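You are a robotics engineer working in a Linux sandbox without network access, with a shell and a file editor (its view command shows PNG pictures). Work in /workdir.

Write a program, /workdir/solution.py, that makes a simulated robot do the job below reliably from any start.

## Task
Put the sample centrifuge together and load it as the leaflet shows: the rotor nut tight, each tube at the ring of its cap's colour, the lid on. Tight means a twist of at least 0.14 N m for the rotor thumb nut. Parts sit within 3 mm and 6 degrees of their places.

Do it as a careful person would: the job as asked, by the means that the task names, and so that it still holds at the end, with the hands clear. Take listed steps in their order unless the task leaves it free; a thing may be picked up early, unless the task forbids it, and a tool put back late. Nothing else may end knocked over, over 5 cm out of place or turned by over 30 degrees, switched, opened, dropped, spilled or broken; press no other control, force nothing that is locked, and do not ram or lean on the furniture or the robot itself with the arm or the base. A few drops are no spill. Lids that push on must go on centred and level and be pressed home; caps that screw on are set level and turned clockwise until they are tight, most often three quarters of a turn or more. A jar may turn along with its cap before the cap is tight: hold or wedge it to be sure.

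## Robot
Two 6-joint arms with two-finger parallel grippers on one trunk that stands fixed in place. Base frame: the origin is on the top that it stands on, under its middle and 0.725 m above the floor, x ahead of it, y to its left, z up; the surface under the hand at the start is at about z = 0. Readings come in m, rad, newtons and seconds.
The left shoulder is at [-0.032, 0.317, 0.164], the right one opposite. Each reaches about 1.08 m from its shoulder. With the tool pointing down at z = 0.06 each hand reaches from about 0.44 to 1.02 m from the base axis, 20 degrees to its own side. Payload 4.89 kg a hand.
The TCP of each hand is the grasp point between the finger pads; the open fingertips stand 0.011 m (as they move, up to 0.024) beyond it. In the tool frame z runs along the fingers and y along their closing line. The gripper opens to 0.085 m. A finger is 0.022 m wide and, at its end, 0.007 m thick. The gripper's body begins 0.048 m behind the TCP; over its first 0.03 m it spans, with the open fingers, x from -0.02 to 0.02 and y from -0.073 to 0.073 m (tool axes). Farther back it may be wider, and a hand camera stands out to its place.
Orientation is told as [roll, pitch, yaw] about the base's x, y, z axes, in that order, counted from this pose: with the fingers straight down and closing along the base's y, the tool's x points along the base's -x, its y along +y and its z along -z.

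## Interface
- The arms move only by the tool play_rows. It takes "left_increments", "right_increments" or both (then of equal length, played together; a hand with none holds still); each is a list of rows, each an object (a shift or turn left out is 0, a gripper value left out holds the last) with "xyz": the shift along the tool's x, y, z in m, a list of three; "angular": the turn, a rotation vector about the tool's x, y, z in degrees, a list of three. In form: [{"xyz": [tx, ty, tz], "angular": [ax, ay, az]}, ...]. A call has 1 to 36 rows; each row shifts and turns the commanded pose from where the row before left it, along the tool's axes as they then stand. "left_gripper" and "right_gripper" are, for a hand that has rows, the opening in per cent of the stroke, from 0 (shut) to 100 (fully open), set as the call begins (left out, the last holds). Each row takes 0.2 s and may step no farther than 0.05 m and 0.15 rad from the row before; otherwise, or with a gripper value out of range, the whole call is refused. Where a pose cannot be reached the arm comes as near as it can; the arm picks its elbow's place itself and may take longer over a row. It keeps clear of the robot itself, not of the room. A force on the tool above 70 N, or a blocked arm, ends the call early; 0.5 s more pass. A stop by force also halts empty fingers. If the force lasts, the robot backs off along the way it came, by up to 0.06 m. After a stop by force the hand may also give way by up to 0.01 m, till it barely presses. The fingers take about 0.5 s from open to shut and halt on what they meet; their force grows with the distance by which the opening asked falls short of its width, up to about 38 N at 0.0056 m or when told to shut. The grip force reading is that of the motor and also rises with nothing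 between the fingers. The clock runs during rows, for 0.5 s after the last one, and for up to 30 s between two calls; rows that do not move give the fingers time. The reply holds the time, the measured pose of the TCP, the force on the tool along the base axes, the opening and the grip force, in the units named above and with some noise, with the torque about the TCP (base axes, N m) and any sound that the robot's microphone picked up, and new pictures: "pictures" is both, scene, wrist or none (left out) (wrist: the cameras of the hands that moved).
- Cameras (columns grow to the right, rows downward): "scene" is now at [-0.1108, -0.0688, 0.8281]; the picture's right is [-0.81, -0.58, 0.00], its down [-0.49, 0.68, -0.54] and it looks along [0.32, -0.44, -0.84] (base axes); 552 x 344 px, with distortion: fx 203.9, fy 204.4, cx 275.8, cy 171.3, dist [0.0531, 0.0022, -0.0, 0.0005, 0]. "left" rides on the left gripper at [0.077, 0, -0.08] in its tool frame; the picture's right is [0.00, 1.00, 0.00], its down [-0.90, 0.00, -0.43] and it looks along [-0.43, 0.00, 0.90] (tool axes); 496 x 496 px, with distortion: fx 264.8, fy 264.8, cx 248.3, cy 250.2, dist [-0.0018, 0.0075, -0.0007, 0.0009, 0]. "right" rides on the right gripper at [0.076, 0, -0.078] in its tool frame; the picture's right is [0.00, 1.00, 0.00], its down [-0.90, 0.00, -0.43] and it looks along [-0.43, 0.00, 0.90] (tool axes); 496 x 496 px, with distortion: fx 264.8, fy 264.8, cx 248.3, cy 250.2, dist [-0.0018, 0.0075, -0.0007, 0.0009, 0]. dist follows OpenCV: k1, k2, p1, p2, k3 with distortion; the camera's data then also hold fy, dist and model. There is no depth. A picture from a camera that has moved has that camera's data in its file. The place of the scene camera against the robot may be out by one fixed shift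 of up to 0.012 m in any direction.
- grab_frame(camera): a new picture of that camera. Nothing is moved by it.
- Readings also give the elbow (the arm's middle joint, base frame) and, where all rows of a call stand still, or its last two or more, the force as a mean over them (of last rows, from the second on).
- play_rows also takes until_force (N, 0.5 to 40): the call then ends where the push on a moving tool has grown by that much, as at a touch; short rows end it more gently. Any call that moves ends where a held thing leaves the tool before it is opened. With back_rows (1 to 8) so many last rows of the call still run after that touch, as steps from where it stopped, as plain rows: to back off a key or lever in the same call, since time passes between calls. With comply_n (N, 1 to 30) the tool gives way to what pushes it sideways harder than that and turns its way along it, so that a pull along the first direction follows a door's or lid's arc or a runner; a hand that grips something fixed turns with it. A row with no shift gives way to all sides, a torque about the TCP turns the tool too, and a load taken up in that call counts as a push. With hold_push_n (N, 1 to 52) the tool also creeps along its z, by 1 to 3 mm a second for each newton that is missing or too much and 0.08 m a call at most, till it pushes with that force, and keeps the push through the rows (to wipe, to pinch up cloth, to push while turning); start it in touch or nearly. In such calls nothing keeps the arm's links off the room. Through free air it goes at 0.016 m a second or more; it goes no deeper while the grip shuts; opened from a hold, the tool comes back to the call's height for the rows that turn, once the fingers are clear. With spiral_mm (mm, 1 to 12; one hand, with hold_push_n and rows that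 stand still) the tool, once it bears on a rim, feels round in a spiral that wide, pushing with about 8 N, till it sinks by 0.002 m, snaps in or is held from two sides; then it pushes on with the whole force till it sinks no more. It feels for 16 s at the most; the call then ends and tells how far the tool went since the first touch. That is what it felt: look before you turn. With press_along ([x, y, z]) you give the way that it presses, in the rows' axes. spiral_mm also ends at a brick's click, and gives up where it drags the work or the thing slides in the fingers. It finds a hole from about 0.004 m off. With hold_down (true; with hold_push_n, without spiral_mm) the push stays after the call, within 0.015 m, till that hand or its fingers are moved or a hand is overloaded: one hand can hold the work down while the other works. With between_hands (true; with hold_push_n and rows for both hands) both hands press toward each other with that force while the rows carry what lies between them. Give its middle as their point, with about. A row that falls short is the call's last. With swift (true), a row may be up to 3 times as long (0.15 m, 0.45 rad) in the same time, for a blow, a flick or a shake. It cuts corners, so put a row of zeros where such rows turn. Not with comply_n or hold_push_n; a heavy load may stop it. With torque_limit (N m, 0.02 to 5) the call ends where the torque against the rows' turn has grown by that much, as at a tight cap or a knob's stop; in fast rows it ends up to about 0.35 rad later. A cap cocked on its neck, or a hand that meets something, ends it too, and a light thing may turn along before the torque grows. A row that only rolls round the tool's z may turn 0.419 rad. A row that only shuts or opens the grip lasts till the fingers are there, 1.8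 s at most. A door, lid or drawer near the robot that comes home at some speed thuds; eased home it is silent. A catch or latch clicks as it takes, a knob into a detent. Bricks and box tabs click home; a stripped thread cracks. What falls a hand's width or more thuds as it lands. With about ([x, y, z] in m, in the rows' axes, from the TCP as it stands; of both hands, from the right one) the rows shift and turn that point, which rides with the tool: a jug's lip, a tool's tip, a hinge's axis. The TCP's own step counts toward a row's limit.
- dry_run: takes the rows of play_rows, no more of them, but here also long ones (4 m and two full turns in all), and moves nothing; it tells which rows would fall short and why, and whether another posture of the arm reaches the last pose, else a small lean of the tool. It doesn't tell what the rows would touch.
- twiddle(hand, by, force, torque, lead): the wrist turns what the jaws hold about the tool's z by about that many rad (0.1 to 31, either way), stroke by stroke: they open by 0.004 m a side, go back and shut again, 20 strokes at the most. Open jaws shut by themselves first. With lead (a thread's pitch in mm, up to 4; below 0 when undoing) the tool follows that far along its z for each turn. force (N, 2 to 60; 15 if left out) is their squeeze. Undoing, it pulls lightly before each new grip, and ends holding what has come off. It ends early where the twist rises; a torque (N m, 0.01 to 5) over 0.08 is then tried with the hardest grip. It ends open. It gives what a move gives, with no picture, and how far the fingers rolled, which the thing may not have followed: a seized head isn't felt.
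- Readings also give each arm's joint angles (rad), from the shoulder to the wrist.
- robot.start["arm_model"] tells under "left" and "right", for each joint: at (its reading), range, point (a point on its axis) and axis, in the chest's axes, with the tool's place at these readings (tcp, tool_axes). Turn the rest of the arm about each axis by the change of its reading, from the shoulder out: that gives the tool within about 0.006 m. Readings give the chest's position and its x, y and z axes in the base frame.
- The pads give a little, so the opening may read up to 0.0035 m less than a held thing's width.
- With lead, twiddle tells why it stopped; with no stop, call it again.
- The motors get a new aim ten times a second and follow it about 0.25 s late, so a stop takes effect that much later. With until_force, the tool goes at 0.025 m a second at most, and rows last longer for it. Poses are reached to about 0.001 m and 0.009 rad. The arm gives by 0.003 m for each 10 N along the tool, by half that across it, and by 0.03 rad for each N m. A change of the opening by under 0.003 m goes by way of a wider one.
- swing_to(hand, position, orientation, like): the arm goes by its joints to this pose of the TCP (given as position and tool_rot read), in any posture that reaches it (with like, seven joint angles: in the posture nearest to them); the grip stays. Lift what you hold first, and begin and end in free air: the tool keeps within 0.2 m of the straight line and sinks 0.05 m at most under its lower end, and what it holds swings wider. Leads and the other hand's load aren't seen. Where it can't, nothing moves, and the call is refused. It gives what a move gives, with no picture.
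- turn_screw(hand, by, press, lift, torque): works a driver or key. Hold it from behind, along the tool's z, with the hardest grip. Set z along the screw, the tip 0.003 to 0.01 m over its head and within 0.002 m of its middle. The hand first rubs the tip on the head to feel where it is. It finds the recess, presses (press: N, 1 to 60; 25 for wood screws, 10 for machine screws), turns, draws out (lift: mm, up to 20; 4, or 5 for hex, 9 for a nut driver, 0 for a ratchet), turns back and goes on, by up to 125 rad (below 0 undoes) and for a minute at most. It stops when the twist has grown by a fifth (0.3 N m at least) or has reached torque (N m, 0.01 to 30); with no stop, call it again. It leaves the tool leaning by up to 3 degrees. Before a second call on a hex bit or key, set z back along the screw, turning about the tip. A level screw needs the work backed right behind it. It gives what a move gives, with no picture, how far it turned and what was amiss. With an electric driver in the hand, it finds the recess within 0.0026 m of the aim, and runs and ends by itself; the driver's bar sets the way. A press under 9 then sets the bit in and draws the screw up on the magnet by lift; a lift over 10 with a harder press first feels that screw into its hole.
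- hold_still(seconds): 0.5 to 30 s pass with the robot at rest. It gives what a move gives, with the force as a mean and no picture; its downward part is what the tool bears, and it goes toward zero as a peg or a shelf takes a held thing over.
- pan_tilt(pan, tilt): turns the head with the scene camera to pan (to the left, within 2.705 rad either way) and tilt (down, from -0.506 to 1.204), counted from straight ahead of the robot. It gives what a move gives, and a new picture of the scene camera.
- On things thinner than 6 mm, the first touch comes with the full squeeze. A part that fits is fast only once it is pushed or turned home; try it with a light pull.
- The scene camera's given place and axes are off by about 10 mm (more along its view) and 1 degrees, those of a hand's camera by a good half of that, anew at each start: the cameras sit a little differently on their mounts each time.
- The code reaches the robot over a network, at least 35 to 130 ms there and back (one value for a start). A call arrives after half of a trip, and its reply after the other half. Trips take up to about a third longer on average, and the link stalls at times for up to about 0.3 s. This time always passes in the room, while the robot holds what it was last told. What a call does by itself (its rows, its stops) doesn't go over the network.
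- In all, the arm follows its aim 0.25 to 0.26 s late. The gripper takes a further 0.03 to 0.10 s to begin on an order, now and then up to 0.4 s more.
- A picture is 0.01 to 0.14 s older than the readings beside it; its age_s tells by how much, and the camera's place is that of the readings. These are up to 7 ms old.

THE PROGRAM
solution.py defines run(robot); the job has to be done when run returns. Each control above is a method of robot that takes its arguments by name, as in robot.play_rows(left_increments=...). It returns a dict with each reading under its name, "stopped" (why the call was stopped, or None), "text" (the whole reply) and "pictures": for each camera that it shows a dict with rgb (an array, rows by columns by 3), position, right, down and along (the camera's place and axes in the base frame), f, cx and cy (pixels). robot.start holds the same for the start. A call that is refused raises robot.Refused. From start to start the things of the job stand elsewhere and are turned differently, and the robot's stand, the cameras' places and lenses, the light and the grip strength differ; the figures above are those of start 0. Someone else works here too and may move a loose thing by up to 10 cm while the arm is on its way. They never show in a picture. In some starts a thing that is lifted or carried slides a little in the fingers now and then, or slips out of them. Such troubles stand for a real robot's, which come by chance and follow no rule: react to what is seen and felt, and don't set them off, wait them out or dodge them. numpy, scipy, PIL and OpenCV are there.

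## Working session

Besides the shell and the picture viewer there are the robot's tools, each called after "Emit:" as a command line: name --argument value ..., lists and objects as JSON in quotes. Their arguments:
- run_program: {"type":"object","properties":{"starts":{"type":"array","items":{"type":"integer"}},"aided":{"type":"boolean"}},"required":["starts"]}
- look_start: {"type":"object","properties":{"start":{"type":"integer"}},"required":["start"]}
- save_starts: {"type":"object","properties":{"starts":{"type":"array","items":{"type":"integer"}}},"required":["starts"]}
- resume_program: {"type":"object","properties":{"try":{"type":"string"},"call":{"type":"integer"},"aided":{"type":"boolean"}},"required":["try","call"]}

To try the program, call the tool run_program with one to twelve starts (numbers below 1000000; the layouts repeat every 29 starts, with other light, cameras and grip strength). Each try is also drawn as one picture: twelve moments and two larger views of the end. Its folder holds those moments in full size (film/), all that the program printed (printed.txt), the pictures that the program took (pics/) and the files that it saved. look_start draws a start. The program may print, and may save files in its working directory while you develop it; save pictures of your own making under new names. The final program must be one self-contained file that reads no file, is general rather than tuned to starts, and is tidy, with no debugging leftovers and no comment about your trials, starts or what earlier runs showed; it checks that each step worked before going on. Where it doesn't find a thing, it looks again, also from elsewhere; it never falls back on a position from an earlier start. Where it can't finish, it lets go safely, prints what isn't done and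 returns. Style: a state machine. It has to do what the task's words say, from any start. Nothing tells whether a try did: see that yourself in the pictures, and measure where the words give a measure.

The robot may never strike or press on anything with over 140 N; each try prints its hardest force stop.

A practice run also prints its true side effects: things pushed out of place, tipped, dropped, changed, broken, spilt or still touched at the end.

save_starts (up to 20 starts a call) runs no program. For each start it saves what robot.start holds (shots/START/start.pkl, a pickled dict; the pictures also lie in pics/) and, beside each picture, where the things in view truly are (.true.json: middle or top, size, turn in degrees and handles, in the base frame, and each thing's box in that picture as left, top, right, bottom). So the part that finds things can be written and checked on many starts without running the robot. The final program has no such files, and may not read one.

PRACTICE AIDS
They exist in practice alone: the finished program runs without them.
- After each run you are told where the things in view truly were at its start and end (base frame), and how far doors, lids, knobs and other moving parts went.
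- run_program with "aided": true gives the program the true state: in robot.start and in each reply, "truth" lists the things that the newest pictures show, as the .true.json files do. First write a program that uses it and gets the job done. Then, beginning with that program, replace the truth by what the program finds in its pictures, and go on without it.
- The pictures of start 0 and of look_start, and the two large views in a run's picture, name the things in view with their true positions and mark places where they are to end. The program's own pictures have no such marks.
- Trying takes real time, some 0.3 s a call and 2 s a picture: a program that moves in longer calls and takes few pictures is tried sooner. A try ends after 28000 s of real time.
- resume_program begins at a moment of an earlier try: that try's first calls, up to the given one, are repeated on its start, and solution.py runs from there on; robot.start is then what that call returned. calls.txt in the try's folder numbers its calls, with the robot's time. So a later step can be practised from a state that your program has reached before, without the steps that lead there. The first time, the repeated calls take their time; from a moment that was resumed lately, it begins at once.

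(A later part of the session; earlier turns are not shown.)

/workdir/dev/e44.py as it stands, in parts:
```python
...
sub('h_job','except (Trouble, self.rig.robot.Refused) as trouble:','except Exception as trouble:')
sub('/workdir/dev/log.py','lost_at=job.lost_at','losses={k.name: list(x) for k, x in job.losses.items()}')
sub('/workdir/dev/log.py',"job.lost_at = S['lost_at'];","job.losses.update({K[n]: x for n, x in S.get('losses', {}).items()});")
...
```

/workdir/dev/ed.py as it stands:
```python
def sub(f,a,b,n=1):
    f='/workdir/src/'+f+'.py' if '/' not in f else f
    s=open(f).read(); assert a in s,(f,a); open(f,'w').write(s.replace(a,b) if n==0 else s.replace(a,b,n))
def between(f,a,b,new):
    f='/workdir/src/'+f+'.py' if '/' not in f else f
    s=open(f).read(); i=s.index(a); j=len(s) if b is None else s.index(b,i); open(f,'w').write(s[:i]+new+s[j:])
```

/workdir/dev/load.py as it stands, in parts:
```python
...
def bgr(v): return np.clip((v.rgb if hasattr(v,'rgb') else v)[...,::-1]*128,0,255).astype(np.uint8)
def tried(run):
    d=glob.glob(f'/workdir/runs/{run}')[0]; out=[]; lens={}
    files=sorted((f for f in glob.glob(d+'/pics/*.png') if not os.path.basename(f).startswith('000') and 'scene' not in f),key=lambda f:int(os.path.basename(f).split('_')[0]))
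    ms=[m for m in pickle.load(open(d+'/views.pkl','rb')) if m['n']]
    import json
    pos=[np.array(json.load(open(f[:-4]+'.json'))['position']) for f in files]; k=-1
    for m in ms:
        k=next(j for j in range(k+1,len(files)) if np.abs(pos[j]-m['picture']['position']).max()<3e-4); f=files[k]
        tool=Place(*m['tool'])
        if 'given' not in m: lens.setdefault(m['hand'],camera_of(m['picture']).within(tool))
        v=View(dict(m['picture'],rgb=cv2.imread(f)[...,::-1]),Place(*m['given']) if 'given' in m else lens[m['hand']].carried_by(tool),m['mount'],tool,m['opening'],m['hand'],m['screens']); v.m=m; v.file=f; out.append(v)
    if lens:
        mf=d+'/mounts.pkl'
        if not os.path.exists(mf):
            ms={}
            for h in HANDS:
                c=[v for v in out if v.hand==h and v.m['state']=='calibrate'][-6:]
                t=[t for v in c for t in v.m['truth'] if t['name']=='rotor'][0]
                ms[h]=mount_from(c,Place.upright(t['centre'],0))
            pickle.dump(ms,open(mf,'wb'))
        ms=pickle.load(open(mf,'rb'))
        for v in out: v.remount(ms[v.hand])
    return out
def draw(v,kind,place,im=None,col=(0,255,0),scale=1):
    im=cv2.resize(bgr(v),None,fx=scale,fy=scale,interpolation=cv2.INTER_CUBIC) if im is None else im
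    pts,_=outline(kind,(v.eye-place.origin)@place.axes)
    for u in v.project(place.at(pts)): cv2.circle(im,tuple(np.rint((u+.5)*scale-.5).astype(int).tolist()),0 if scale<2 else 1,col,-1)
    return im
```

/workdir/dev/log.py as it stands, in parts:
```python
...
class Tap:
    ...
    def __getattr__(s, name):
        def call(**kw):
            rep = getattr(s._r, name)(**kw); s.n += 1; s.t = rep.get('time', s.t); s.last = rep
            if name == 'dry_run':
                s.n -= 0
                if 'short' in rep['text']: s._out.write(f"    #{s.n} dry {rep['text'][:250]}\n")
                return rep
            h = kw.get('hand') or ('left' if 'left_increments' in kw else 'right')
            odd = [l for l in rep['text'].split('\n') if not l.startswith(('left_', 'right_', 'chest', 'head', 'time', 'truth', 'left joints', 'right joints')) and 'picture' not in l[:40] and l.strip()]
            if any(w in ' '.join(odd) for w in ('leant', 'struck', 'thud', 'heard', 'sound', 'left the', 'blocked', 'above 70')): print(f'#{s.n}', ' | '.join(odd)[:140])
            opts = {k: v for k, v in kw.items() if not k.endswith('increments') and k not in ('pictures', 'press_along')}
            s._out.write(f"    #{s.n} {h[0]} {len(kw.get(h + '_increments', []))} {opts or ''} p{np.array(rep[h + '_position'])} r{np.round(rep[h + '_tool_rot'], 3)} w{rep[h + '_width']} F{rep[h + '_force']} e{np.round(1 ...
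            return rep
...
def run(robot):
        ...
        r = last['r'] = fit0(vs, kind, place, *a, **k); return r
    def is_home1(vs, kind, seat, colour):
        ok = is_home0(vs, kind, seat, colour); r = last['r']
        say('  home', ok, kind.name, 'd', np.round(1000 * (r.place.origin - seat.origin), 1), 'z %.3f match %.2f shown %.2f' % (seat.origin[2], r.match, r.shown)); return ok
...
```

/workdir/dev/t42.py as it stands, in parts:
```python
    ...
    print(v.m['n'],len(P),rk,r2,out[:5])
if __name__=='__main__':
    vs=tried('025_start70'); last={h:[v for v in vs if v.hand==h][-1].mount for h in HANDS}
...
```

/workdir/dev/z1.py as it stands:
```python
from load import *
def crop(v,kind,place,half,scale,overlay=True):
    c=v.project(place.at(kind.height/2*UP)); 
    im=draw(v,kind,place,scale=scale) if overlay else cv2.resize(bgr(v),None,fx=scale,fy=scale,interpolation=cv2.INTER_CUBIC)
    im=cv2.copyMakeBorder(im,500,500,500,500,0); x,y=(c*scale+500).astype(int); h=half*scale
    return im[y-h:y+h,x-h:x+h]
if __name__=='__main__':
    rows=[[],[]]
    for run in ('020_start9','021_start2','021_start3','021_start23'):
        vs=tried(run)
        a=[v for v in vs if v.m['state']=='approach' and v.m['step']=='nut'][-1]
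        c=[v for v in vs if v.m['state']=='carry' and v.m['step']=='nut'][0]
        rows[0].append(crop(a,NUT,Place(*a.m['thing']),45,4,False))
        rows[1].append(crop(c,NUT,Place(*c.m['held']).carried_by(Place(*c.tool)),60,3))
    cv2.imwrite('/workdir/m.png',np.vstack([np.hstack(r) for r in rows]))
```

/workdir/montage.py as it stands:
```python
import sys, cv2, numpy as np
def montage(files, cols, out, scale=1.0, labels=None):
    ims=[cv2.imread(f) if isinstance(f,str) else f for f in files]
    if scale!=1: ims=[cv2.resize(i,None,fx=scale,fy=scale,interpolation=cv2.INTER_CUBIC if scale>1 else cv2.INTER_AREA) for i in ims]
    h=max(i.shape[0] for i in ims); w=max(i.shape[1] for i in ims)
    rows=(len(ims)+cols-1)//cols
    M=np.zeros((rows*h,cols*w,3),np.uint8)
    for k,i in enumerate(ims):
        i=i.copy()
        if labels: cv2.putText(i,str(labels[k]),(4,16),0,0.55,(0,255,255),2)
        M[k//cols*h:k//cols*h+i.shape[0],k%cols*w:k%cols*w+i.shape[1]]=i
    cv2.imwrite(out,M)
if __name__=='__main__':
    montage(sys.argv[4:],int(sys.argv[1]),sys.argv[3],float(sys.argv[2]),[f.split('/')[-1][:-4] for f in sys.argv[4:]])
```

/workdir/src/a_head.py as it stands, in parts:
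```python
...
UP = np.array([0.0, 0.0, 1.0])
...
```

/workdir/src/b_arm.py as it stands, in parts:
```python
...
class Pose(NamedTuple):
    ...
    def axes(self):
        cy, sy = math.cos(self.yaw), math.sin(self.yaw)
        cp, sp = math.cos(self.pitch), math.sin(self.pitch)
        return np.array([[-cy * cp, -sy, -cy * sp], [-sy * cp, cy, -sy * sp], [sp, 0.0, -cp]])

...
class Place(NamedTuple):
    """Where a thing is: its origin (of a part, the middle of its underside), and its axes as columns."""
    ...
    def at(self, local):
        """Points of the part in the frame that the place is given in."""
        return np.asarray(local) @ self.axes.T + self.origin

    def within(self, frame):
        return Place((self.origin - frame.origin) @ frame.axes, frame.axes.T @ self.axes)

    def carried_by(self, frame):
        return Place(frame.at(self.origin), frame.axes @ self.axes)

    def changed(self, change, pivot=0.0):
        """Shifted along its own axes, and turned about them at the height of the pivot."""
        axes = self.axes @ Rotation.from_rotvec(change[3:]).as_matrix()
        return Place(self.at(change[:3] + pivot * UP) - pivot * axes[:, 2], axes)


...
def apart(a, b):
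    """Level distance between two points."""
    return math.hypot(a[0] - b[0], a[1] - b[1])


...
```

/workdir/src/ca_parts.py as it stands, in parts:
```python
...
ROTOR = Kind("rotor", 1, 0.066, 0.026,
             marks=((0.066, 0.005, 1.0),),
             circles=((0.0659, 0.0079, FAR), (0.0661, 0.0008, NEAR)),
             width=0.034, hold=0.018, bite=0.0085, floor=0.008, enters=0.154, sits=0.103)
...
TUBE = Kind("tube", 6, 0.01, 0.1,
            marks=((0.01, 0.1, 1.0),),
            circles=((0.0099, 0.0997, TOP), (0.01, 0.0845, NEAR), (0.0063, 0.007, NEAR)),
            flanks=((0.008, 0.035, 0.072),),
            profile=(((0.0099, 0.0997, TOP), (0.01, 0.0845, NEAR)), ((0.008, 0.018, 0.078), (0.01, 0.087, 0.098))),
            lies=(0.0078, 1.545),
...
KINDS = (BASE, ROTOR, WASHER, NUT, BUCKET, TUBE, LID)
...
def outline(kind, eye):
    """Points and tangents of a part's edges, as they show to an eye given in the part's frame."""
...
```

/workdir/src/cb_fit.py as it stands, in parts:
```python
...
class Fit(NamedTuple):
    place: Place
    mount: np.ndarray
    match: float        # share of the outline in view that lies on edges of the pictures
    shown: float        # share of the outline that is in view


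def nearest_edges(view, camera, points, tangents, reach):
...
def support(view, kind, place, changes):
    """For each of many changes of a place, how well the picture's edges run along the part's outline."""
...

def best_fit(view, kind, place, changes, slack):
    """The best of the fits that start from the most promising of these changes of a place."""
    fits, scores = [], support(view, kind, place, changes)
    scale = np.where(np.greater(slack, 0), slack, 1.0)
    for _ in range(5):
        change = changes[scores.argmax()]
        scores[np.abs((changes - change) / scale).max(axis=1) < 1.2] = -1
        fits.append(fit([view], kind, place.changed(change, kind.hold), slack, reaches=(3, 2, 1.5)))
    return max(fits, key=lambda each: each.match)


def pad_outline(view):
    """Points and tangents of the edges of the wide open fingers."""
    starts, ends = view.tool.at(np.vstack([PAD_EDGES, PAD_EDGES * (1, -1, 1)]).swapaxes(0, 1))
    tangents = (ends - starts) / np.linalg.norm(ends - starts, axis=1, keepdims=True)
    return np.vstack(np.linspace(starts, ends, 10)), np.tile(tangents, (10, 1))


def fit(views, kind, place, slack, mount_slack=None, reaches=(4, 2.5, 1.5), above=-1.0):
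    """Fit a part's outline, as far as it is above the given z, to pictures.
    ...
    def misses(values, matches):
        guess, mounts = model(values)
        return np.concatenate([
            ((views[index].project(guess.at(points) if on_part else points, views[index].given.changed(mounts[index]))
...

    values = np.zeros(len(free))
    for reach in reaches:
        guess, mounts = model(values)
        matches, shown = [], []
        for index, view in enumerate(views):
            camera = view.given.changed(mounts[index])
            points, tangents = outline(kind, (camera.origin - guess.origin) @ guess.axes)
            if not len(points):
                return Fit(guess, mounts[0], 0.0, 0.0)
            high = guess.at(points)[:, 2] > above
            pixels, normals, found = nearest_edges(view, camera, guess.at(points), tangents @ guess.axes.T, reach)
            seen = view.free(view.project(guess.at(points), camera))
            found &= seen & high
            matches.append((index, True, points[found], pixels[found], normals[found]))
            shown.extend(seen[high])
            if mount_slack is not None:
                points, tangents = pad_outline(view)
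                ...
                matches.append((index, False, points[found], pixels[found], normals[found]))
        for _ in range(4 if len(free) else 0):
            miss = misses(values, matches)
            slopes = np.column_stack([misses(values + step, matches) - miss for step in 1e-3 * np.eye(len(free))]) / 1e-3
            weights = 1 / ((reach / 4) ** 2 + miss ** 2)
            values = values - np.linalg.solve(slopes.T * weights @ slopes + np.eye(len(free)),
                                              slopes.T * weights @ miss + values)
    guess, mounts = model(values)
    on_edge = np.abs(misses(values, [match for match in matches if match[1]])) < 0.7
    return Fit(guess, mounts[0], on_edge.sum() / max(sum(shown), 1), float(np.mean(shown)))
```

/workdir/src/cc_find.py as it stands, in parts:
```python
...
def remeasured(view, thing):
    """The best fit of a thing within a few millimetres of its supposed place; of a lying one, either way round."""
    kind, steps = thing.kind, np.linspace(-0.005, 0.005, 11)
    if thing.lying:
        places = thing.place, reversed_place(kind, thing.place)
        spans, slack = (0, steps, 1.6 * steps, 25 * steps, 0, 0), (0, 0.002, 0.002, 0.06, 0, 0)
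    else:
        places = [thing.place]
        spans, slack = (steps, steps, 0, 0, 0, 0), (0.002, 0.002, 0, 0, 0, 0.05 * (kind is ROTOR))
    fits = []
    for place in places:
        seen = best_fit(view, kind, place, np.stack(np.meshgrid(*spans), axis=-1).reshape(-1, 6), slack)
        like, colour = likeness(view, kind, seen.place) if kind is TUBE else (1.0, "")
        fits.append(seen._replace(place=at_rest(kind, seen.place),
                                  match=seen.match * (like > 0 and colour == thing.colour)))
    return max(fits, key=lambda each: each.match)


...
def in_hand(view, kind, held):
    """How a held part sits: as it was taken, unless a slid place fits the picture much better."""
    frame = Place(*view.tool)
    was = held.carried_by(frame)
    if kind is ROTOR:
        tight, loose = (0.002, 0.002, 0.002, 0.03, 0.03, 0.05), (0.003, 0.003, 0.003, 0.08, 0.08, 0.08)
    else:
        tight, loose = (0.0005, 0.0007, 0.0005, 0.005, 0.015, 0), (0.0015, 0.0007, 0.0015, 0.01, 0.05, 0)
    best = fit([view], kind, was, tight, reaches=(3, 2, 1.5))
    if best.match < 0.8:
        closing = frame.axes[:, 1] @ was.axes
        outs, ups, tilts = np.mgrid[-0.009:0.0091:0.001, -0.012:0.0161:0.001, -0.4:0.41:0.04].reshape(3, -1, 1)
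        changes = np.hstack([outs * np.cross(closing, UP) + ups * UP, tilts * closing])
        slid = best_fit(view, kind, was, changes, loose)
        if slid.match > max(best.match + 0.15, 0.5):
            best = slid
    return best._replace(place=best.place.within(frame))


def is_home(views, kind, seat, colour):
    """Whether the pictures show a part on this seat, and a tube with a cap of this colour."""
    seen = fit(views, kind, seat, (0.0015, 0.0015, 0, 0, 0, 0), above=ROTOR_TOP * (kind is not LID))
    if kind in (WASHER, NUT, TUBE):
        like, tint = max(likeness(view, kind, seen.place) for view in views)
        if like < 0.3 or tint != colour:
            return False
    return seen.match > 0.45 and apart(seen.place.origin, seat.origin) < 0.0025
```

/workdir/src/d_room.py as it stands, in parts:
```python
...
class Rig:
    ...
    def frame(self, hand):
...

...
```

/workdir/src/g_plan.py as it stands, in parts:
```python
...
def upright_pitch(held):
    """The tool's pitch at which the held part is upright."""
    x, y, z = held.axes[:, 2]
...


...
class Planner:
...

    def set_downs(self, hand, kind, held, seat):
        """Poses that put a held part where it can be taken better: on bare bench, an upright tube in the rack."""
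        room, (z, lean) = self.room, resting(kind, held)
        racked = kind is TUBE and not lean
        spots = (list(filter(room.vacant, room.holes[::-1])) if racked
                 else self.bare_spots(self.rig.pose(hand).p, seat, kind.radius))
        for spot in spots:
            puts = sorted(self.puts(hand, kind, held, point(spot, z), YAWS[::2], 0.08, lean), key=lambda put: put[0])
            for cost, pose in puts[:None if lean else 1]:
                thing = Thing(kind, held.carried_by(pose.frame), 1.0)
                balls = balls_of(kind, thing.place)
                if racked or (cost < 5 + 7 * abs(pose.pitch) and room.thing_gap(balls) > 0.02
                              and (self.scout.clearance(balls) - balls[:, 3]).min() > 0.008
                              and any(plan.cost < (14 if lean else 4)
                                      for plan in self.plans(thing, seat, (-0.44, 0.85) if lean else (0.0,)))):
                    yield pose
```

View /workdir/m.png

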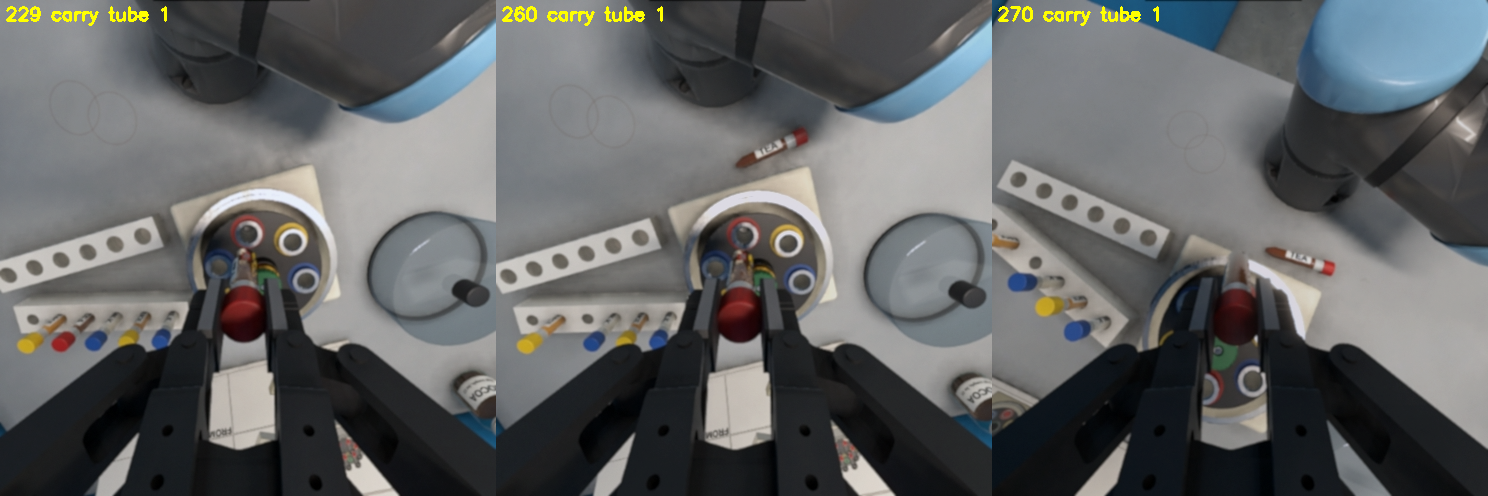

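```bash
cd /workdir/dev; python3 - <<'E'
from ed import *
sub('/workdir/dev/log.py',"'right joints')) and","'right joints', 'stops so far')) and")
E
cat > t50.py <<'E'
from z1 import *
vs={v.m['n']:v for v in tried('026_start88')}
rows=[[],[]]
for n in (229,260,270):
    v=vs[n]; held=Place(*v.m['held']); fr=Place(*v.tool); was=held.carried_by(fr)
    b=fit([v],TUBE,was,(0.0005, 0.0007, 0.0005, 0.005, 0.015, 0),reaches=(3,2,1.5))
    r=in_hand(v,TUBE,held); print(n,b.match,b.shown,r.match,r.shown, len(outline(TUBE,(v.eye-was.origin)@was.axes)[0]), len(outline(TUBE,(v.eye-r.place.carried_by(fr).origin)@r.place.carried_by(fr).axes)[0]))
    for row,p in zip(rows,(was,r.place.carried_by(fr))):
        im=draw(v,TUBE,p,scale=4); row.append(im[900:1400,750:1250])
cv2.imwrite('/workdir/m.png',np.vstack([np.hstack(r) for r in rows]))
E
python3 t50.py; for r in ../runs/02[56]_start*; do echo $r $(grep 'in_hand tube' $r/log.txt | sed 's/.*match//' | tr -d '\n'); done
```

```text
229 0.7872340425531915 0.734375 1.0 0.42857142857142855 64 28
260 0.7959183673469388 0.765625 1.0 0.42857142857142855 64 28
270 0.8461538461538461 0.4642857142857143 0.8461538461538461 0.4642857142857143 28 28
../runs/025_start58 0.78 0.74 0.78 0.84 0.76 0.84
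../runs/025_start59
../runs/025_start62
../runs/025_start63 0.71 0.66 0.64 0.52 0.84 0.66
../runs/025_start69 0.64 0.82 0.82 0.92 0.94 0.69
../runs/025_start70
../runs/026_start71 0.74 0.81 0.70 0.78 0.82 0.64
../runs/026_start72 0.80 0.80 0.78 0.75 0.83 0.84
../runs/026_start73 0.78 0.71 0.88 0.90 0.80 0.76
../runs/026_start74 0.59 0.71 0.72 0.69 0.86 0.63
../runs/026_start75 0.80 0.80 0.78 0.76 0.74 0.70
../runs/026_start76 0.80 0.84 0.84 0.78 0.67 0.81
../runs/026_start88 1.00 1.00 0.85 0.81
../runs/026_start91
```

View /workdir/m.png

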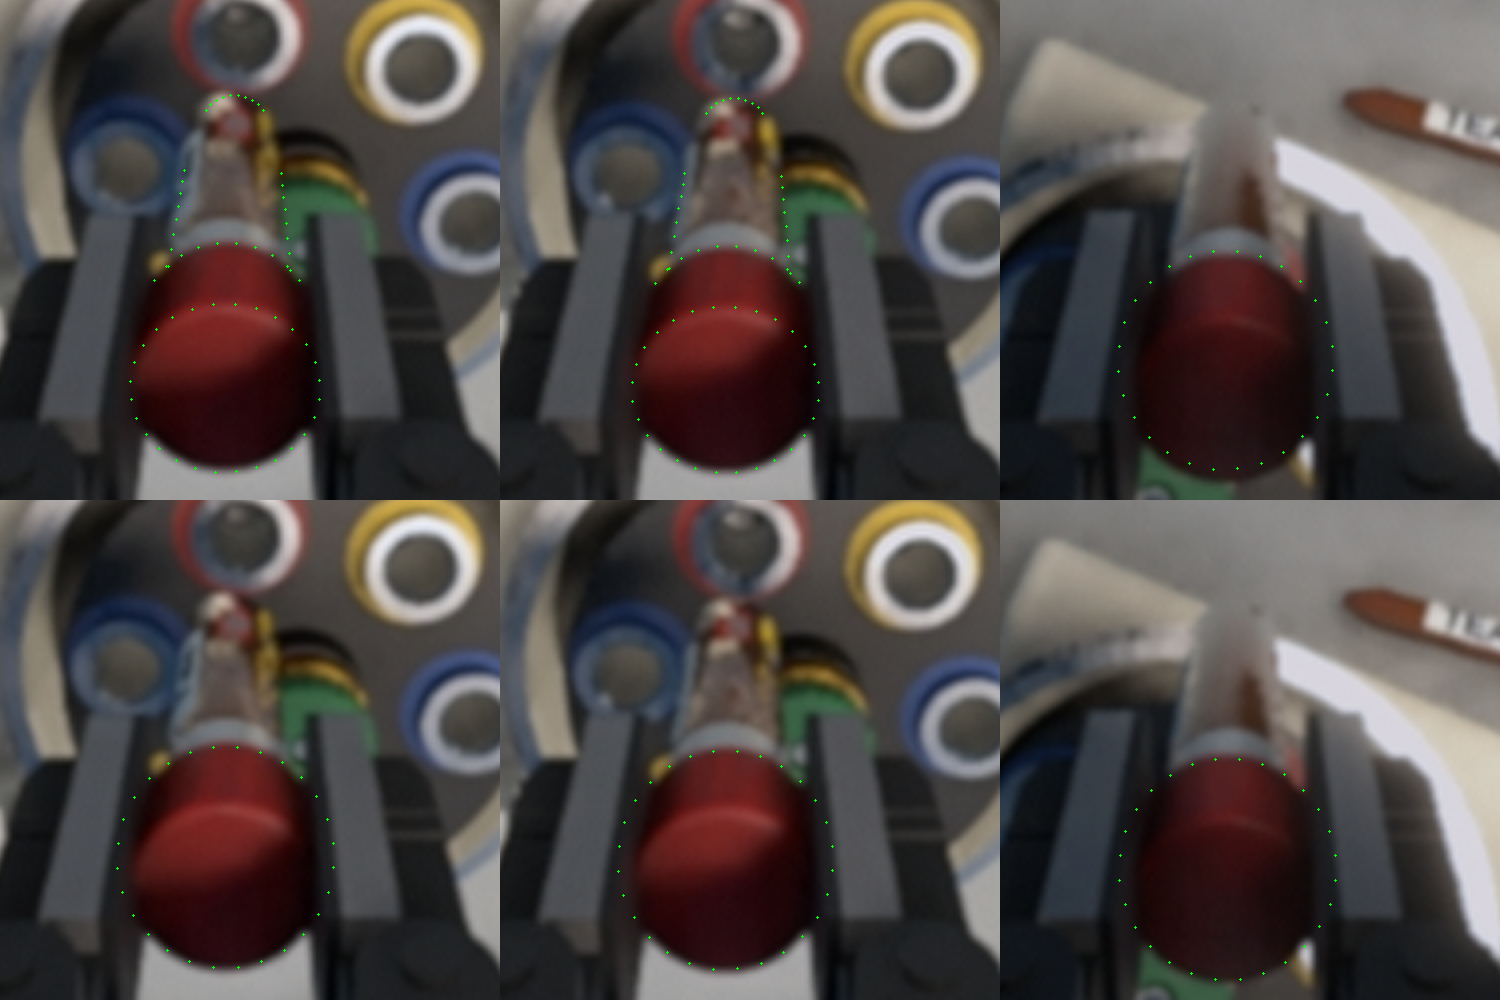

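```bash
cd /workdir/dev; python3 - <<'E'
from ed import *
sub('cb_fit',"""    shown: float        # share of the outline that is in view
""","""    shown: float        # share of the outline that is in view
    hits: int           # how many points of the outline lie on edges
""")
sub('cb_fit',"return Fit(guess, mounts[0], 0.0, 0.0)","return Fit(guess, mounts[0], 0.0, 0.0, 0)")
sub('cb_fit',"""    on_edge = np.abs(misses(values, [match for match in matches if match[1]])) < 0.7
    return Fit(guess, mounts[0], on_edge.sum() / max(sum(shown), 1), float(np.mean(shown)))""",
"""    hits = np.count_nonzero(np.abs(misses(values, [match for match in matches if match[1]])) < 0.7)
    return Fit(guess, mounts[0], hits / max(sum(shown), 1), float(np.mean(shown)), hits)""")
sub('cb_fit',"    return max(fits, key=lambda each: each.match)\n\n\ndef pad","    return max(fits, key=lambda each: each.hits)\n\n\ndef pad")
E
cat > t51.py <<'E'
from load import *
from multiprocessing import Pool
K={k.name:k for k in KINDS}
def one(run):
    out=[]
    try: vs=tried(run)
    except Exception as e: return [run+' ERR '+repr(e)]
    for v in vs:
        if v.m['state'] in('carry','set_down') and v.m['held'] is not None:
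            kind=K[v.m['step'].split()[0]]; held=Place(*v.m['held']); frame=Place(*v.tool); was=held.carried_by(frame)
            if kind is ROTOR: tight, loose = (0.002, 0.002, 0.002, 0.03, 0.03, 0.05), (0.003, 0.003, 0.003, 0.08, 0.08, 0.08)
            else: tight, loose = (0.0005, 0.0007, 0.0005, 0.005, 0.015, 0), (0.0015, 0.0007, 0.0015, 0.01, 0.05, 0)
            best = fit([v], kind, was, tight, reaches=(3, 2, 1.5))
            closing = frame.axes[:, 1] @ was.axes
            outs, ups, tilts = np.mgrid[-0.009:0.0091:0.001, -0.012:0.0161:0.001, -0.4:0.41:0.04].reshape(3, -1, 1)
            changes = np.hstack([outs * np.cross(closing, UP) + ups * UP, tilts * closing])
            slid = best_fit(v, kind, was, changes, loose)
            D=lambda r:(np.round(1000*(r.place.within(frame).at(kind.hold*UP)-held.at(kind.hold*UP)),1).tolist(),round(float(Rotation.from_matrix(r.place.within(frame).axes@held.axes.T).as_rotvec()[1]),3))
            out.append((run,v.m['n'],kind.name,round(upright_pitch(held),2),round(best.match,2),best.hits,D(best),round(slid.match,2),slid.hits,D(slid)))
    return out
if __name__=='__main__':
    runs=sorted(os.path.basename(r) for r in glob.glob('/workdir/runs/02[2-9]_start*') if os.path.exists(r+'/views.pkl'))
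    res=sum(Pool(os.cpu_count()).map(one,runs),[])
    pickle.dump(res,open('inhand.pkl','wb'))
    print(len(res))
    for r in res:
        if isinstance(r,str) or r[4]<0.6 or r[8]>1.12*r[5]: print(*r)
E
nproc; time python3 t51.py
```

```text
2
272
022_start32 86 washer 0.0 0.86 36 ([0.0, -0.2, 0.3], 0.014) 0.93 41 ([-0.7, -0.0, 1.3], 0.003)
022_start32 269 tube -0.0 0.53 26 ([0.4, -0.3, 0.1], -0.006) 0.73 36 ([0.8, -0.2, 1.3], -0.018)
022_start35 83 nut -0.0 0.81 26 ([-0.5, 0.2, -0.0], 0.006) 0.91 30 ([-2.3, 0.0, 1.9], -0.014)
022_start36 83 nut 0.6 0.62 21 ([0.4, -0.3, -0.5], 0.005) 0.81 29 ([-2.4, -0.2, 3.8], -0.116)
022_start36 156 bucket 0.0 0.44 32 ([-0.2, 0.0, -0.1], -0.004) 0.79 57 ([-0.4, -0.0, 0.2], -0.004)
022_start36 173 bucket 0.0 0.54 37 ([-0.5, -0.2, -0.0], 0.002) 0.7 48 ([-1.5, 0.2, 1.4], 0.007)
022_start39 74 washer 0.35 0.68 28 ([-0.4, -0.1, 0.2], 0.011) 0.79 33 ([-2.0, -0.1, 2.0], -0.019)
022_start39 146 bucket 0.01 0.54 38 ([-0.4, 0.1, 0.6], -0.001) 0.62 44 ([-0.9, -0.0, 1.2], 0.0)
022_start39 237 tube 0.0 0.61 30 ([-0.4, -0.1, 0.1], -0.017) 0.72 36 ([-1.0, -0.1, 0.9], -0.015)
024_start37 55 tube 0.0 0.63 29 ([-0.2, -0.1, 0.0], -0.006) 0.72 33 ([-0.7, -0.3, 0.5], -0.002)
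025_start59 183 bucket 0.45 0.54 34 ([0.8, 0.2, -0.2], -0.004) 0.66 40 ([-4.6, -0.1, 4.8], -0.052)
025_start62 174 bucket 0.35 0.51 34 ([-0.0, 0.1, 0.7], -0.002) 0.7 45 ([-4.8, -0.1, 2.5], -0.088)
025_start62 212 bucket 0.76 0.93 40 ([0.3, -0.1, -0.4], 0.005) 0.75 46 ([1.4, -0.1, -3.1], -0.154)
025_start63 245 tube 0.01 0.52 25 ([-0.2, -0.1, 0.2], -0.002) 0.6 31 ([-5.0, -0.6, 8.0], 0.022)
026_start71 158 bucket 0.01 0.63 42 ([-0.1, -0.2, -0.1], -0.002) 0.7 51 ([-6.5, 0.3, 11.2], 0.034)
026_start73 150 bucket -0.0 0.53 36 ([-0.6, -0.0, -0.2], 0.005) 0.61 42 ([-0.9, -0.0, 0.2], 0.005)
026_start74 80 washer 0.35 0.74 31 ([-0.5, -0.1, 0.3], 0.031) 0.95 41 ([-1.4, -0.1, 1.6], 0.061)
026_start74 224 tube 0.0 0.59 29 ([-0.2, -0.5, -0.2], -0.008) 0.63 31 ([-0.6, -0.4, 0.1], -0.005)
026_start75 193 bucket 0.17 0.62 44 ([-0.4, 0.1, 0.4], 0.001) 0.69 50 ([-0.1, -0.1, 0.2], -0.002)
026_start88 80 washer 0.68 0.18 6 ([-0.1, -0.1, -0.3], 0.0) 0.97 33 ([1.5, 0.4, 3.4], -0.059)
real	3m5.317s
user	4m7.248s
sys	0m38.450s
```

```bash
cd /workdir/dev; python3 - <<'E'
from ed import *
between('cb_fit','def best_fit(','def pad_outline','''def likely_fits(view, kind, place, changes, slack):
    """The fits that start from the most promising of these changes of a place."""
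    scores = support(view, kind, place, changes)
    scale = np.where(np.greater(slack, 0), slack, 1.0)
    for _ in range(5):
        change = changes[scores.argmax()]
        scores[np.abs((changes - change) / scale).max(axis=1) < 1.2] = -1
        yield fit([view], kind, place.changed(change, kind.hold), slack, reaches=(3, 2, 1.5))


''')
sub('cc_find',"""        seen = best_fit(view, kind, place, np.stack(np.meshgrid(*spans), axis=-1).reshape(-1, 6), slack)
""","""        changes = np.stack(np.meshgrid(*spans), axis=-1).reshape(-1, 6)
        seen = max(likely_fits(view, kind, place, changes, slack), key=lambda each: each.hits)
""")
between('cc_find',"    best = fit([view], kind, was, tight","def is_home",'''    best = fit([view], kind, was, tight, reaches=(3, 2, 1.5))
    in_view = best.shown * len(outline(kind, (view.eye - was.origin) @ was.axes)[0])

    def merit(seen):
        """Parts slide downward; a shift sideways or a tilt is more likely a false fit."""
        shift = apart(seen.place.at(kind.hold * UP), was.at(kind.hold * UP))
        tilt = np.linalg.norm(seen.place.axes[:, 2] - was.axes[:, 2])
        return seen.hits / max(in_view, 1) - 20 * shift - 0.3 * tilt

    if best.match < 0.8:
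        closing = frame.axes[:, 1] @ was.axes
        outs, ups, tilts = np.mgrid[-0.009:0.0091:0.001, -0.012:0.0161:0.001, -0.4:0.41:0.04].reshape(3, -1, 1)
        changes = np.hstack([outs * np.cross(closing, UP) + ups * UP, tilts * closing])
        slid = max(likely_fits(view, kind, was, changes, loose), key=merit)
        if merit(slid) > merit(best) + 0.12 and slid.match > 0.5:
            best = slid
    return best._replace(place=best.place.within(frame))


''')
E
cat > t52.py <<'E'
from z1 import *
K={k.name:k for k in KINDS}
rows=[[],[]]
for run,n in (('025_start59',183),('025_start62',174),('022_start36',83),('026_start88',80),('026_start88',229)):
    v={v.m['n']:v for v in tried(run)}[n]; kind=K[v.m['step'].split()[0]]
    held=Place(*v.m['held']); fr=Place(*v.tool); was=held.carried_by(fr)
    r=in_hand(v,kind,held); print(run,n,r.match,r.hits,np.round(1000*(r.place.origin-held.origin),1))
    for row,p in zip(rows,(None,r.place.carried_by(fr))):
        im=draw(v,kind,p,scale=3) if p else cv2.resize(bgr(v),None,fx=3,fy=3,interpolation=cv2.INTER_CUBIC); row.append(im[600:1100,570:920])
cv2.imwrite('/workdir/m.png',np.vstack([np.hstack(r) for r in rows]))
E
python3 t52.py; grep -v '^    #' ../runs/025_start62/log.txt | grep -A8 '#17[0-4] ' | cut -c1-200 | head -30
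```

```text
025_start59 183 0.5396825396825397 34 [ 0.6  0.2 -0.3]
025_start62 174 0.5074626865671642 34 [-0.1 -0.1  0.7]
022_start36 83 0.8055555555555556 29 [-3.3 -0.2  3.1]
026_start88 80 0.9705882352941176 33 [1.3 0.4 3.3]
026_start88 229 0.7872340425531915 37 [ 0.6 -0.8  0.7]
CARRY [bucket 5] #172 t=811 cpu=424
  in_hand bucket d [-5.2 -0.1  2.8] turn [ 0.    -0.118  0.   ] match 0.93
FIT [bucket 5] #174 t=817 cpu=425
CHECK [bucket 5] #181 t=842 cpu=426
  home True bucket d [-0.1 -0.1  0. ] z 0.058 match 0.89 shown 1.00
CHOOSE [bucket 6] #182 t=843 cpu=426
  plan 7.83 right [ 0.0889 -0.7631]  -1.83 -0.17 True
APPROACH [bucket 6] #182 t=843 cpu=428
  TROUBLE no way for the right arm
RECOVER [bucket 6] #182 t=843 cpu=445
CHOOSE [bucket 6] #183 t=864 cpu=445
```

View /workdir/m.png

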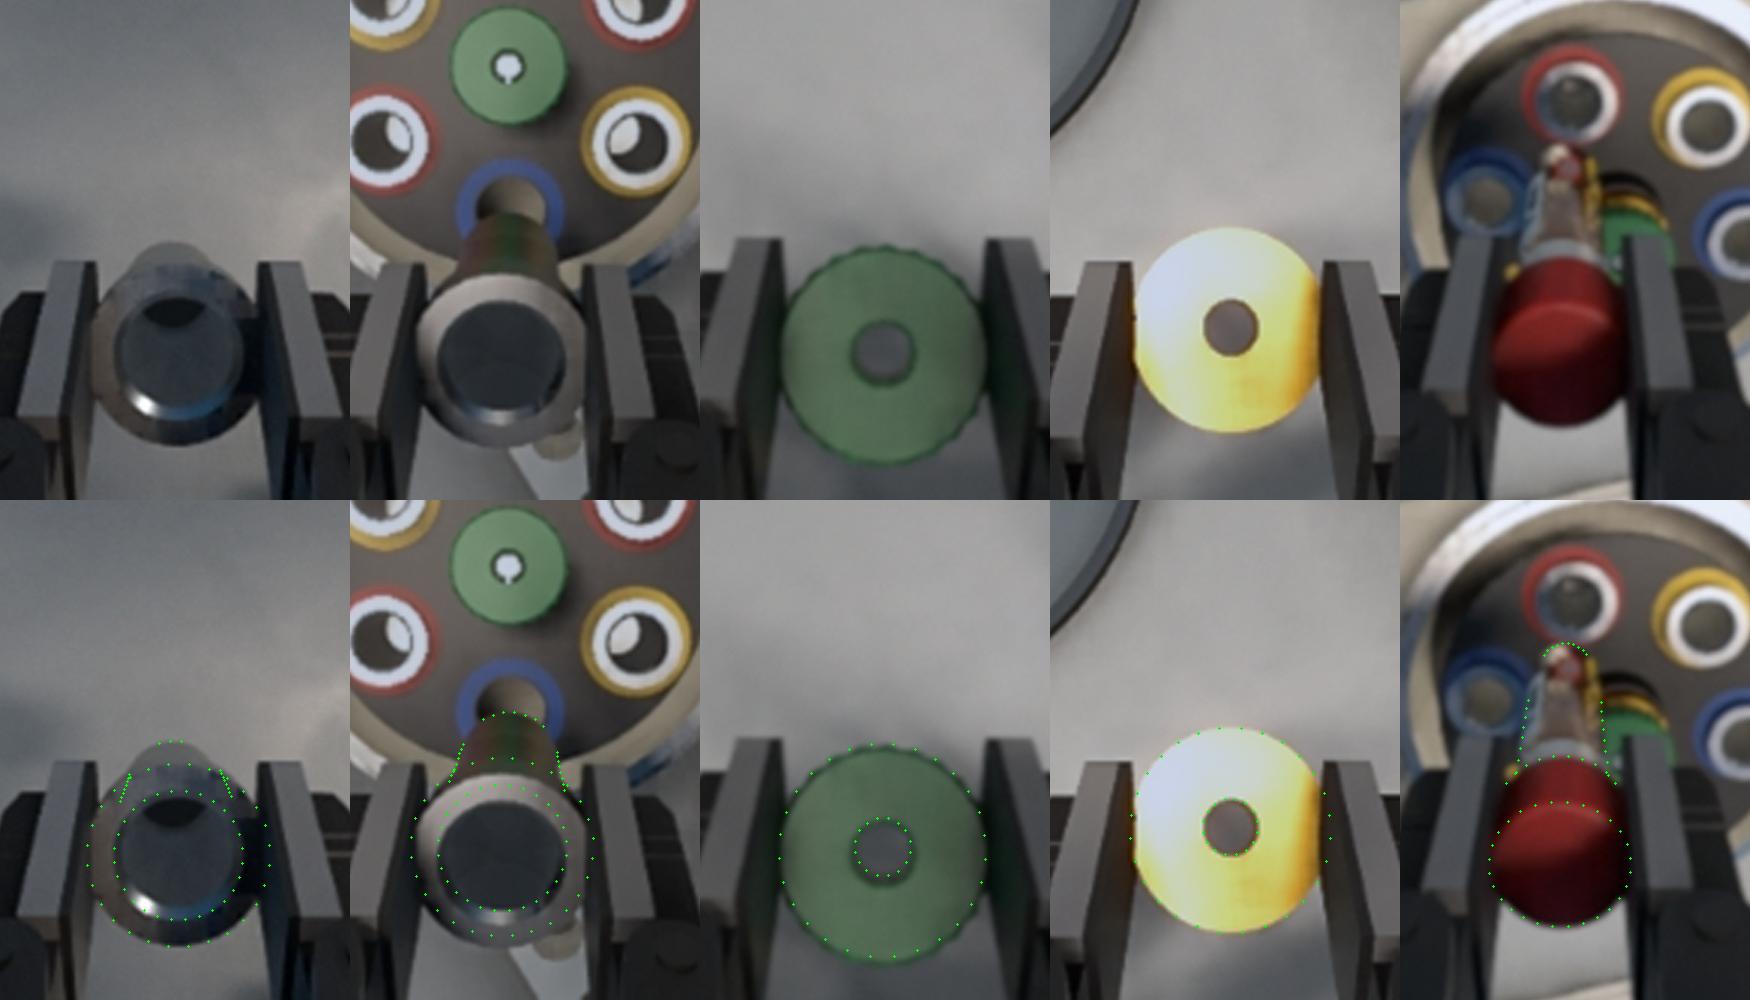

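```bash
cd /workdir/dev; python3 - <<'E'
from ed import *
sub('cc_find',"key=lambda each: each.hits)","key=lambda each: each.match)")
between('cc_find',"    in_view = best.shown","def is_home",'''    if best.match < 0.8:
        closing = frame.axes[:, 1] @ was.axes
        outs, ups, tilts = np.mgrid[-0.009:0.0091:0.001, -0.012:0.0161:0.001, -0.4:0.41:0.04].reshape(3, -1, 1)
        changes = np.hstack([outs * np.cross(closing, UP) + ups * UP, tilts * closing])
        better = [slid for slid in likely_fits(view, kind, was, changes, loose)
                  if slid.hits > best.hits and slid.match > max(best.match + 0.15, 0.5)]
        best = max(better, key=lambda each: each.match, default=best)
    return best._replace(place=best.place.within(frame))


''')
E
sed -i "s/('026_start88',229))/('026_start88',229),('026_start71',158))/" t52.py; python3 t52.py | cut -c1-100; grep -A22 'CARRY.*#181\|SET_DOWN.*#18[0-3]' ../runs/025_start59/log.txt | sed 's/stops so far.*//' | cut -c1-170 | head -30; grep -A11 'CARRY.*#15[5-7]' ../runs/026_start71/log.txt | cut -c1-170
```

```text
025_start59 183 0.5396825396825397 34 [ 0.6  0.2 -0.3]
025_start62 174 0.703125 45 [-9.5  0.1  0.5]
022_start36 83 0.8055555555555556 29 [-3.3 -0.2  3.1]
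026_start88 80 0.9705882352941176 33 [1.3 0.4 3.2]
026_start88 229 0.7872340425531915 37 [ 0.6 -0.8  0.7]
026_start71 158 0.6268656716417911 42 [-0.2 -0.5 -0.1]
SET_DOWN [bucket 5] #181 t=728 cpu=367
    #183 r 3  p[ 0.1703 -0.849   0.1517] r[0.005 0.452 0.   ] w0.0276 F[0.9, 0.2, -2.1] e[0.4 1.7 0.6] 
  in_hand bucket d [ 1.6  0.1 -1.1] turn [ 0.    -0.007  0.   ] match 0.71
    #184 r 3  p[ 0.1702 -0.8492  0.12  ] r[-0.002  0.459 -0.003] w0.0276 F[0.9, -0.3, -0.4] e[-0.7  1.7  0.6] 
    #185 r 28 {'until_force': 3} p[ 0.1709 -0.8489  0.0707] r[-0.002  0.457 -0.003] w0.0276 F[0.1, -0.4, -0.1] e[-0.   2.  32.3] stopped in row 18 (right hand): the force
    #186 r 3 {'right_gripper': 56.47058823529411} p[ 0.1709 -0.8489  0.0707] r[-0.002  0.457 -0.003] w0.0483 F[-0.4, 0.8, -0.1] e[0. 0. 0.] 
    #187 r 5  p[ 0.1713 -0.849   0.1412] r[0.002 0.462 0.   ] w0.0483 F[0.1, -0.4, -0.7] e[ 0.4 -0.1  0.5] 
CHOOSE [bucket 5] #187 t=768 cpu=466
  plan 11.3 right [ 0.1447 -0.5344]  2.88 -0.44 False
APPROACH [bucket 5] #187 t=768 cpu=470
    #189 r 31 {'right_gripper': 56.47058823529411} p[ 0.1501 -0.5357  0.1419] r[ 0.    -0.447  2.883] w0.0483 F[0.0, 0.1, 0.1] e[-0.6  0.3  0.8] 
  spot ([0.1441, -0.5347, 0.0], [-0.6, -0.2, 0.0], np.float64(0.9))
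GRIP [bucket 5] #189 t=779 cpu=471
    #190 r 16 {'until_force': 5} p[ 0.1505 -0.5371  0.072 ] r[ 0.    -0.447  2.883] w0.0483 F[0.6, 0.4, 0.1] e[ 0.  -0.6  0.9] 
    #191 r 4 {'right_gripper': 0.0} p[ 0.1505 -0.5371  0.0723] r[ 0.    -0.447  2.883] w0.0267 F[0.9, -0.3, 0.0] e[ 0.  -0.6  1.2] 
    #192 r 6  p[ 0.1496 -0.5362  0.1415] r[ 0.    -0.447  2.883] w0.0267 F[0.0, 0.0, -1.3] e[-0.4  0.1  0.4] 
SET_DOWN [bucket 5] #192 t=787 cpu=471
    #194 r 5  p[ 0.1278 -0.6201  0.1545] r[ 0.    -0.452 -3.138] w0.0267 F[1.0, 0.1, -1.0] e[ 1.  -0.1  2.2] 
  in_hand bucket d [-0.4  0.   0.6] turn [ 0.011 -0.01  -0.005] match 0.80
  TROUBLE the bucket has slid too far to be put down here
RECOVER [bucket 5] #194 t=790 cpu=472
    #195 r 9  p[ 0.1279 -0.6195  0.268 ] r[-0.005 -0.457 -3.136] w0.0267 F[0.1, -0.7, -1.1] e[0.1 0.6 1.9] 
SET_DOWN [bucket 5] #195 t=792 cpu=472
```

```bash
cd /workdir/dev; grep -v '^    #' ../runs/026_start91/log.txt | cut -c1-260 | tail -42 | head -24;  grep '^    #' ../runs/026_start91/log.txt | tail -8 | cut -c1-250
```

```text
  TROUBLE no way was found to put the bucket down
RECOVER [bucket 5] #194 t=736 cpu=233
CARRY [bucket 5] #194 t=736 cpu=233
SET_DOWN [bucket 5] #194 t=736 cpu=233
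  TROUBLE no way was found to put the bucket down
RECOVER [bucket 5] #194 t=736 cpu=400
SET_DOWN [bucket 5] #194 t=736 cpu=400
  TROUBLE no way was found to put the bucket down
RECOVER [bucket 5] #194 t=736 cpu=562
SET_DOWN [bucket 5] #194 t=736 cpu=562
  TROUBLE no way was found to put the bucket down
RECOVER [bucket 5] #194 t=736 cpu=702
SET_DOWN [bucket 5] #194 t=736 cpu=702
  TROUBLE no way was found to put the bucket down
RECOVER [bucket 5] #194 t=736 cpu=840
SET_DOWN [bucket 5] #194 t=736 cpu=840
  TROUBLE no way was found to put the bucket down
RECOVER [bucket 5] #194 t=736 cpu=965
SET_DOWN [bucket 5] #194 t=736 cpu=965
  TROUBLE no way was found to put the bucket down
RECOVER [bucket 5] #194 t=736 cpu=1089
SET_DOWN [bucket 5] #194 t=736 cpu=1089
  TROUBLE no way was found to put the bucket down
RECOVER [bucket 5] #194 t=736 cpu=1240
    #186 r 19 {'until_force': 7} p[ 0.3532 -0.4815  0.1368] r[-0.003  0.    -1.079] w0.0279 F[0.1, -0.8, -0.8] e[-0.8 -1.3  0.8] 
    #187 r 3 {'right_gripper': 47.05882352941176} p[ 0.3532 -0.4816  0.1369] r[-0.003  0.    -1.079] w0.0403 F[-0.2, -0.1, 0.4] e[-0.8 -1.4  0.9] 
    #188 r 6  p[ 0.3526 -0.4829  0.213 ] r[-0.003  0.    -1.079] w0.0403 F[-0.2, 0.5, -0.3] e[-0.6 -1.3  1.1] 
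    #189 r 2 {'right_gripper': 99.99999999999999} p[ 0.3526 -0.483   0.2128] r[-0.003  0.    -1.079] w0.0855 F[0.2, -0.1, 0.0] e[-0.6 -1.4  0.9] 
    #191 r 17 {'right_gripper': 56.47058823529411} p[ 0.1649 -0.6814  0.1419] r[ 0.     0.349 -0.265] w0.0483 F[1.4, 0.5, -0.7] e[-0.8 -0.5  0.3] 
    #192 r 16 {'until_force': 5} p[ 0.164  -0.6817  0.0726] r[ 0.     0.349 -0.265] w0.0483 F[0.0, 0.0, -0.8] e[-2.2 -0.7  1. ] 
    #193 r 4 {'right_gripper': 0.0} p[ 0.1639 -0.6814  0.0728] r[ 0.     0.348 -0.265] w0.0279 F[-0.7, -0.6, -0.4] e[-2.3 -0.4  1.2] 
    #194 r 6  p[ 0.1636 -0.6819  0.1421] r[ 0.     0.349 -0.265] w0.0279 F[-0.8, 0.0, -0.2] e[-2.  -0.5  0.5] 
```

```bash
cd /workdir/dev; ls ../runs/025_start62 | head; cat > t53.py <<'E'
from z1 import *
K={k.name:k for k in KINDS}
ims=[]
for run,n in (('025_start62',174),('025_start59',183),('026_start71',158)):
    v={v.m['n']:v for v in tried(run)}[n]; kind=K[v.m['step'].split()[0]]
    held=Place(*v.m['held']); frame=Place(*v.tool); was=held.carried_by(frame)
    print(v.file, upright_pitch(held))
    closing = frame.axes[:, 1] @ was.axes
    outs, ups, tilts = np.mgrid[-0.009:0.0091:0.001, -0.012:0.0161:0.001, -0.4:0.41:0.04].reshape(3, -1, 1)
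    changes = np.hstack([outs * np.cross(closing, UP) + ups * UP, tilts * closing])
    D=lambda r:(np.round(1000*(r.place.within(frame).at(kind.hold*UP)-held.at(kind.hold*UP)),1).tolist(),round(float(Rotation.from_matrix(r.place.within(frame).axes@held.axes.T).as_rotvec()[1]),3))
    fs=list(likely_fits(v,kind,was,changes,(0.0015, 0.0007, 0.0015, 0.01, 0.05, 0)))
    for r in fs: print('  ',round(r.match,2),r.hits,round(r.shown,2),D(r))
    ims.append(np.vstack([draw(v,kind,p,scale=5)[1130:1630,990:1490] for p in (was,max(fs,key=lambda r:r.match).place)]))
cv2.imwrite('/workdir/m.png',np.hstack(ims))
E
python3 t53.py
```

```text
calls.txt
film
film.png
log.txt
pics
printed.txt
snaps.pkl
solution.py
views.pkl
/workdir/runs/025_start62/pics/212_right.png 0.3469999999999999
   0.7 45 0.84 ([-4.8, -0.1, 2.5], -0.088)
   0.69 45 0.84 ([-4.3, -0.1, 2.0], -0.069)
   0.7 42 0.83 ([-6.2, -0.2, 3.5], -0.185)
   0.68 41 0.83 ([-6.5, -0.2, 4.0], -0.182)
   0.68 30 0.79 ([-7.2, -0.2, 4.5], -0.217)
/workdir/runs/025_start59/pics/220_right.png 0.447
   0.57 35 0.84 ([1.6, 0.1, -1.0], -0.009)
   0.58 25 0.77 ([-0.1, 0.2, -1.7], -0.4)
   0.66 40 0.85 ([-4.6, -0.1, 4.8], -0.052)
   0.59 37 0.84 ([1.0, 0.1, -0.5], -0.006)
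   0.62 37 0.83 ([-0.9, -0.1, 1.2], -0.081)
/workdir/runs/026_start71/pics/190_left.png 0.005
   0.7 51 0.88 ([-6.5, 0.3, 11.2], 0.034)
   0.72 48 0.82 ([-0.1, -0.1, 0.1], -0.002)
   0.71 51 0.87 ([-6.3, 0.3, 10.7], 0.033)
   0.65 43 0.8 ([0.1, -0.2, -0.3], -0.003)
   0.68 45 0.8 ([-0.3, -0.1, 0.4], -0.001)
```

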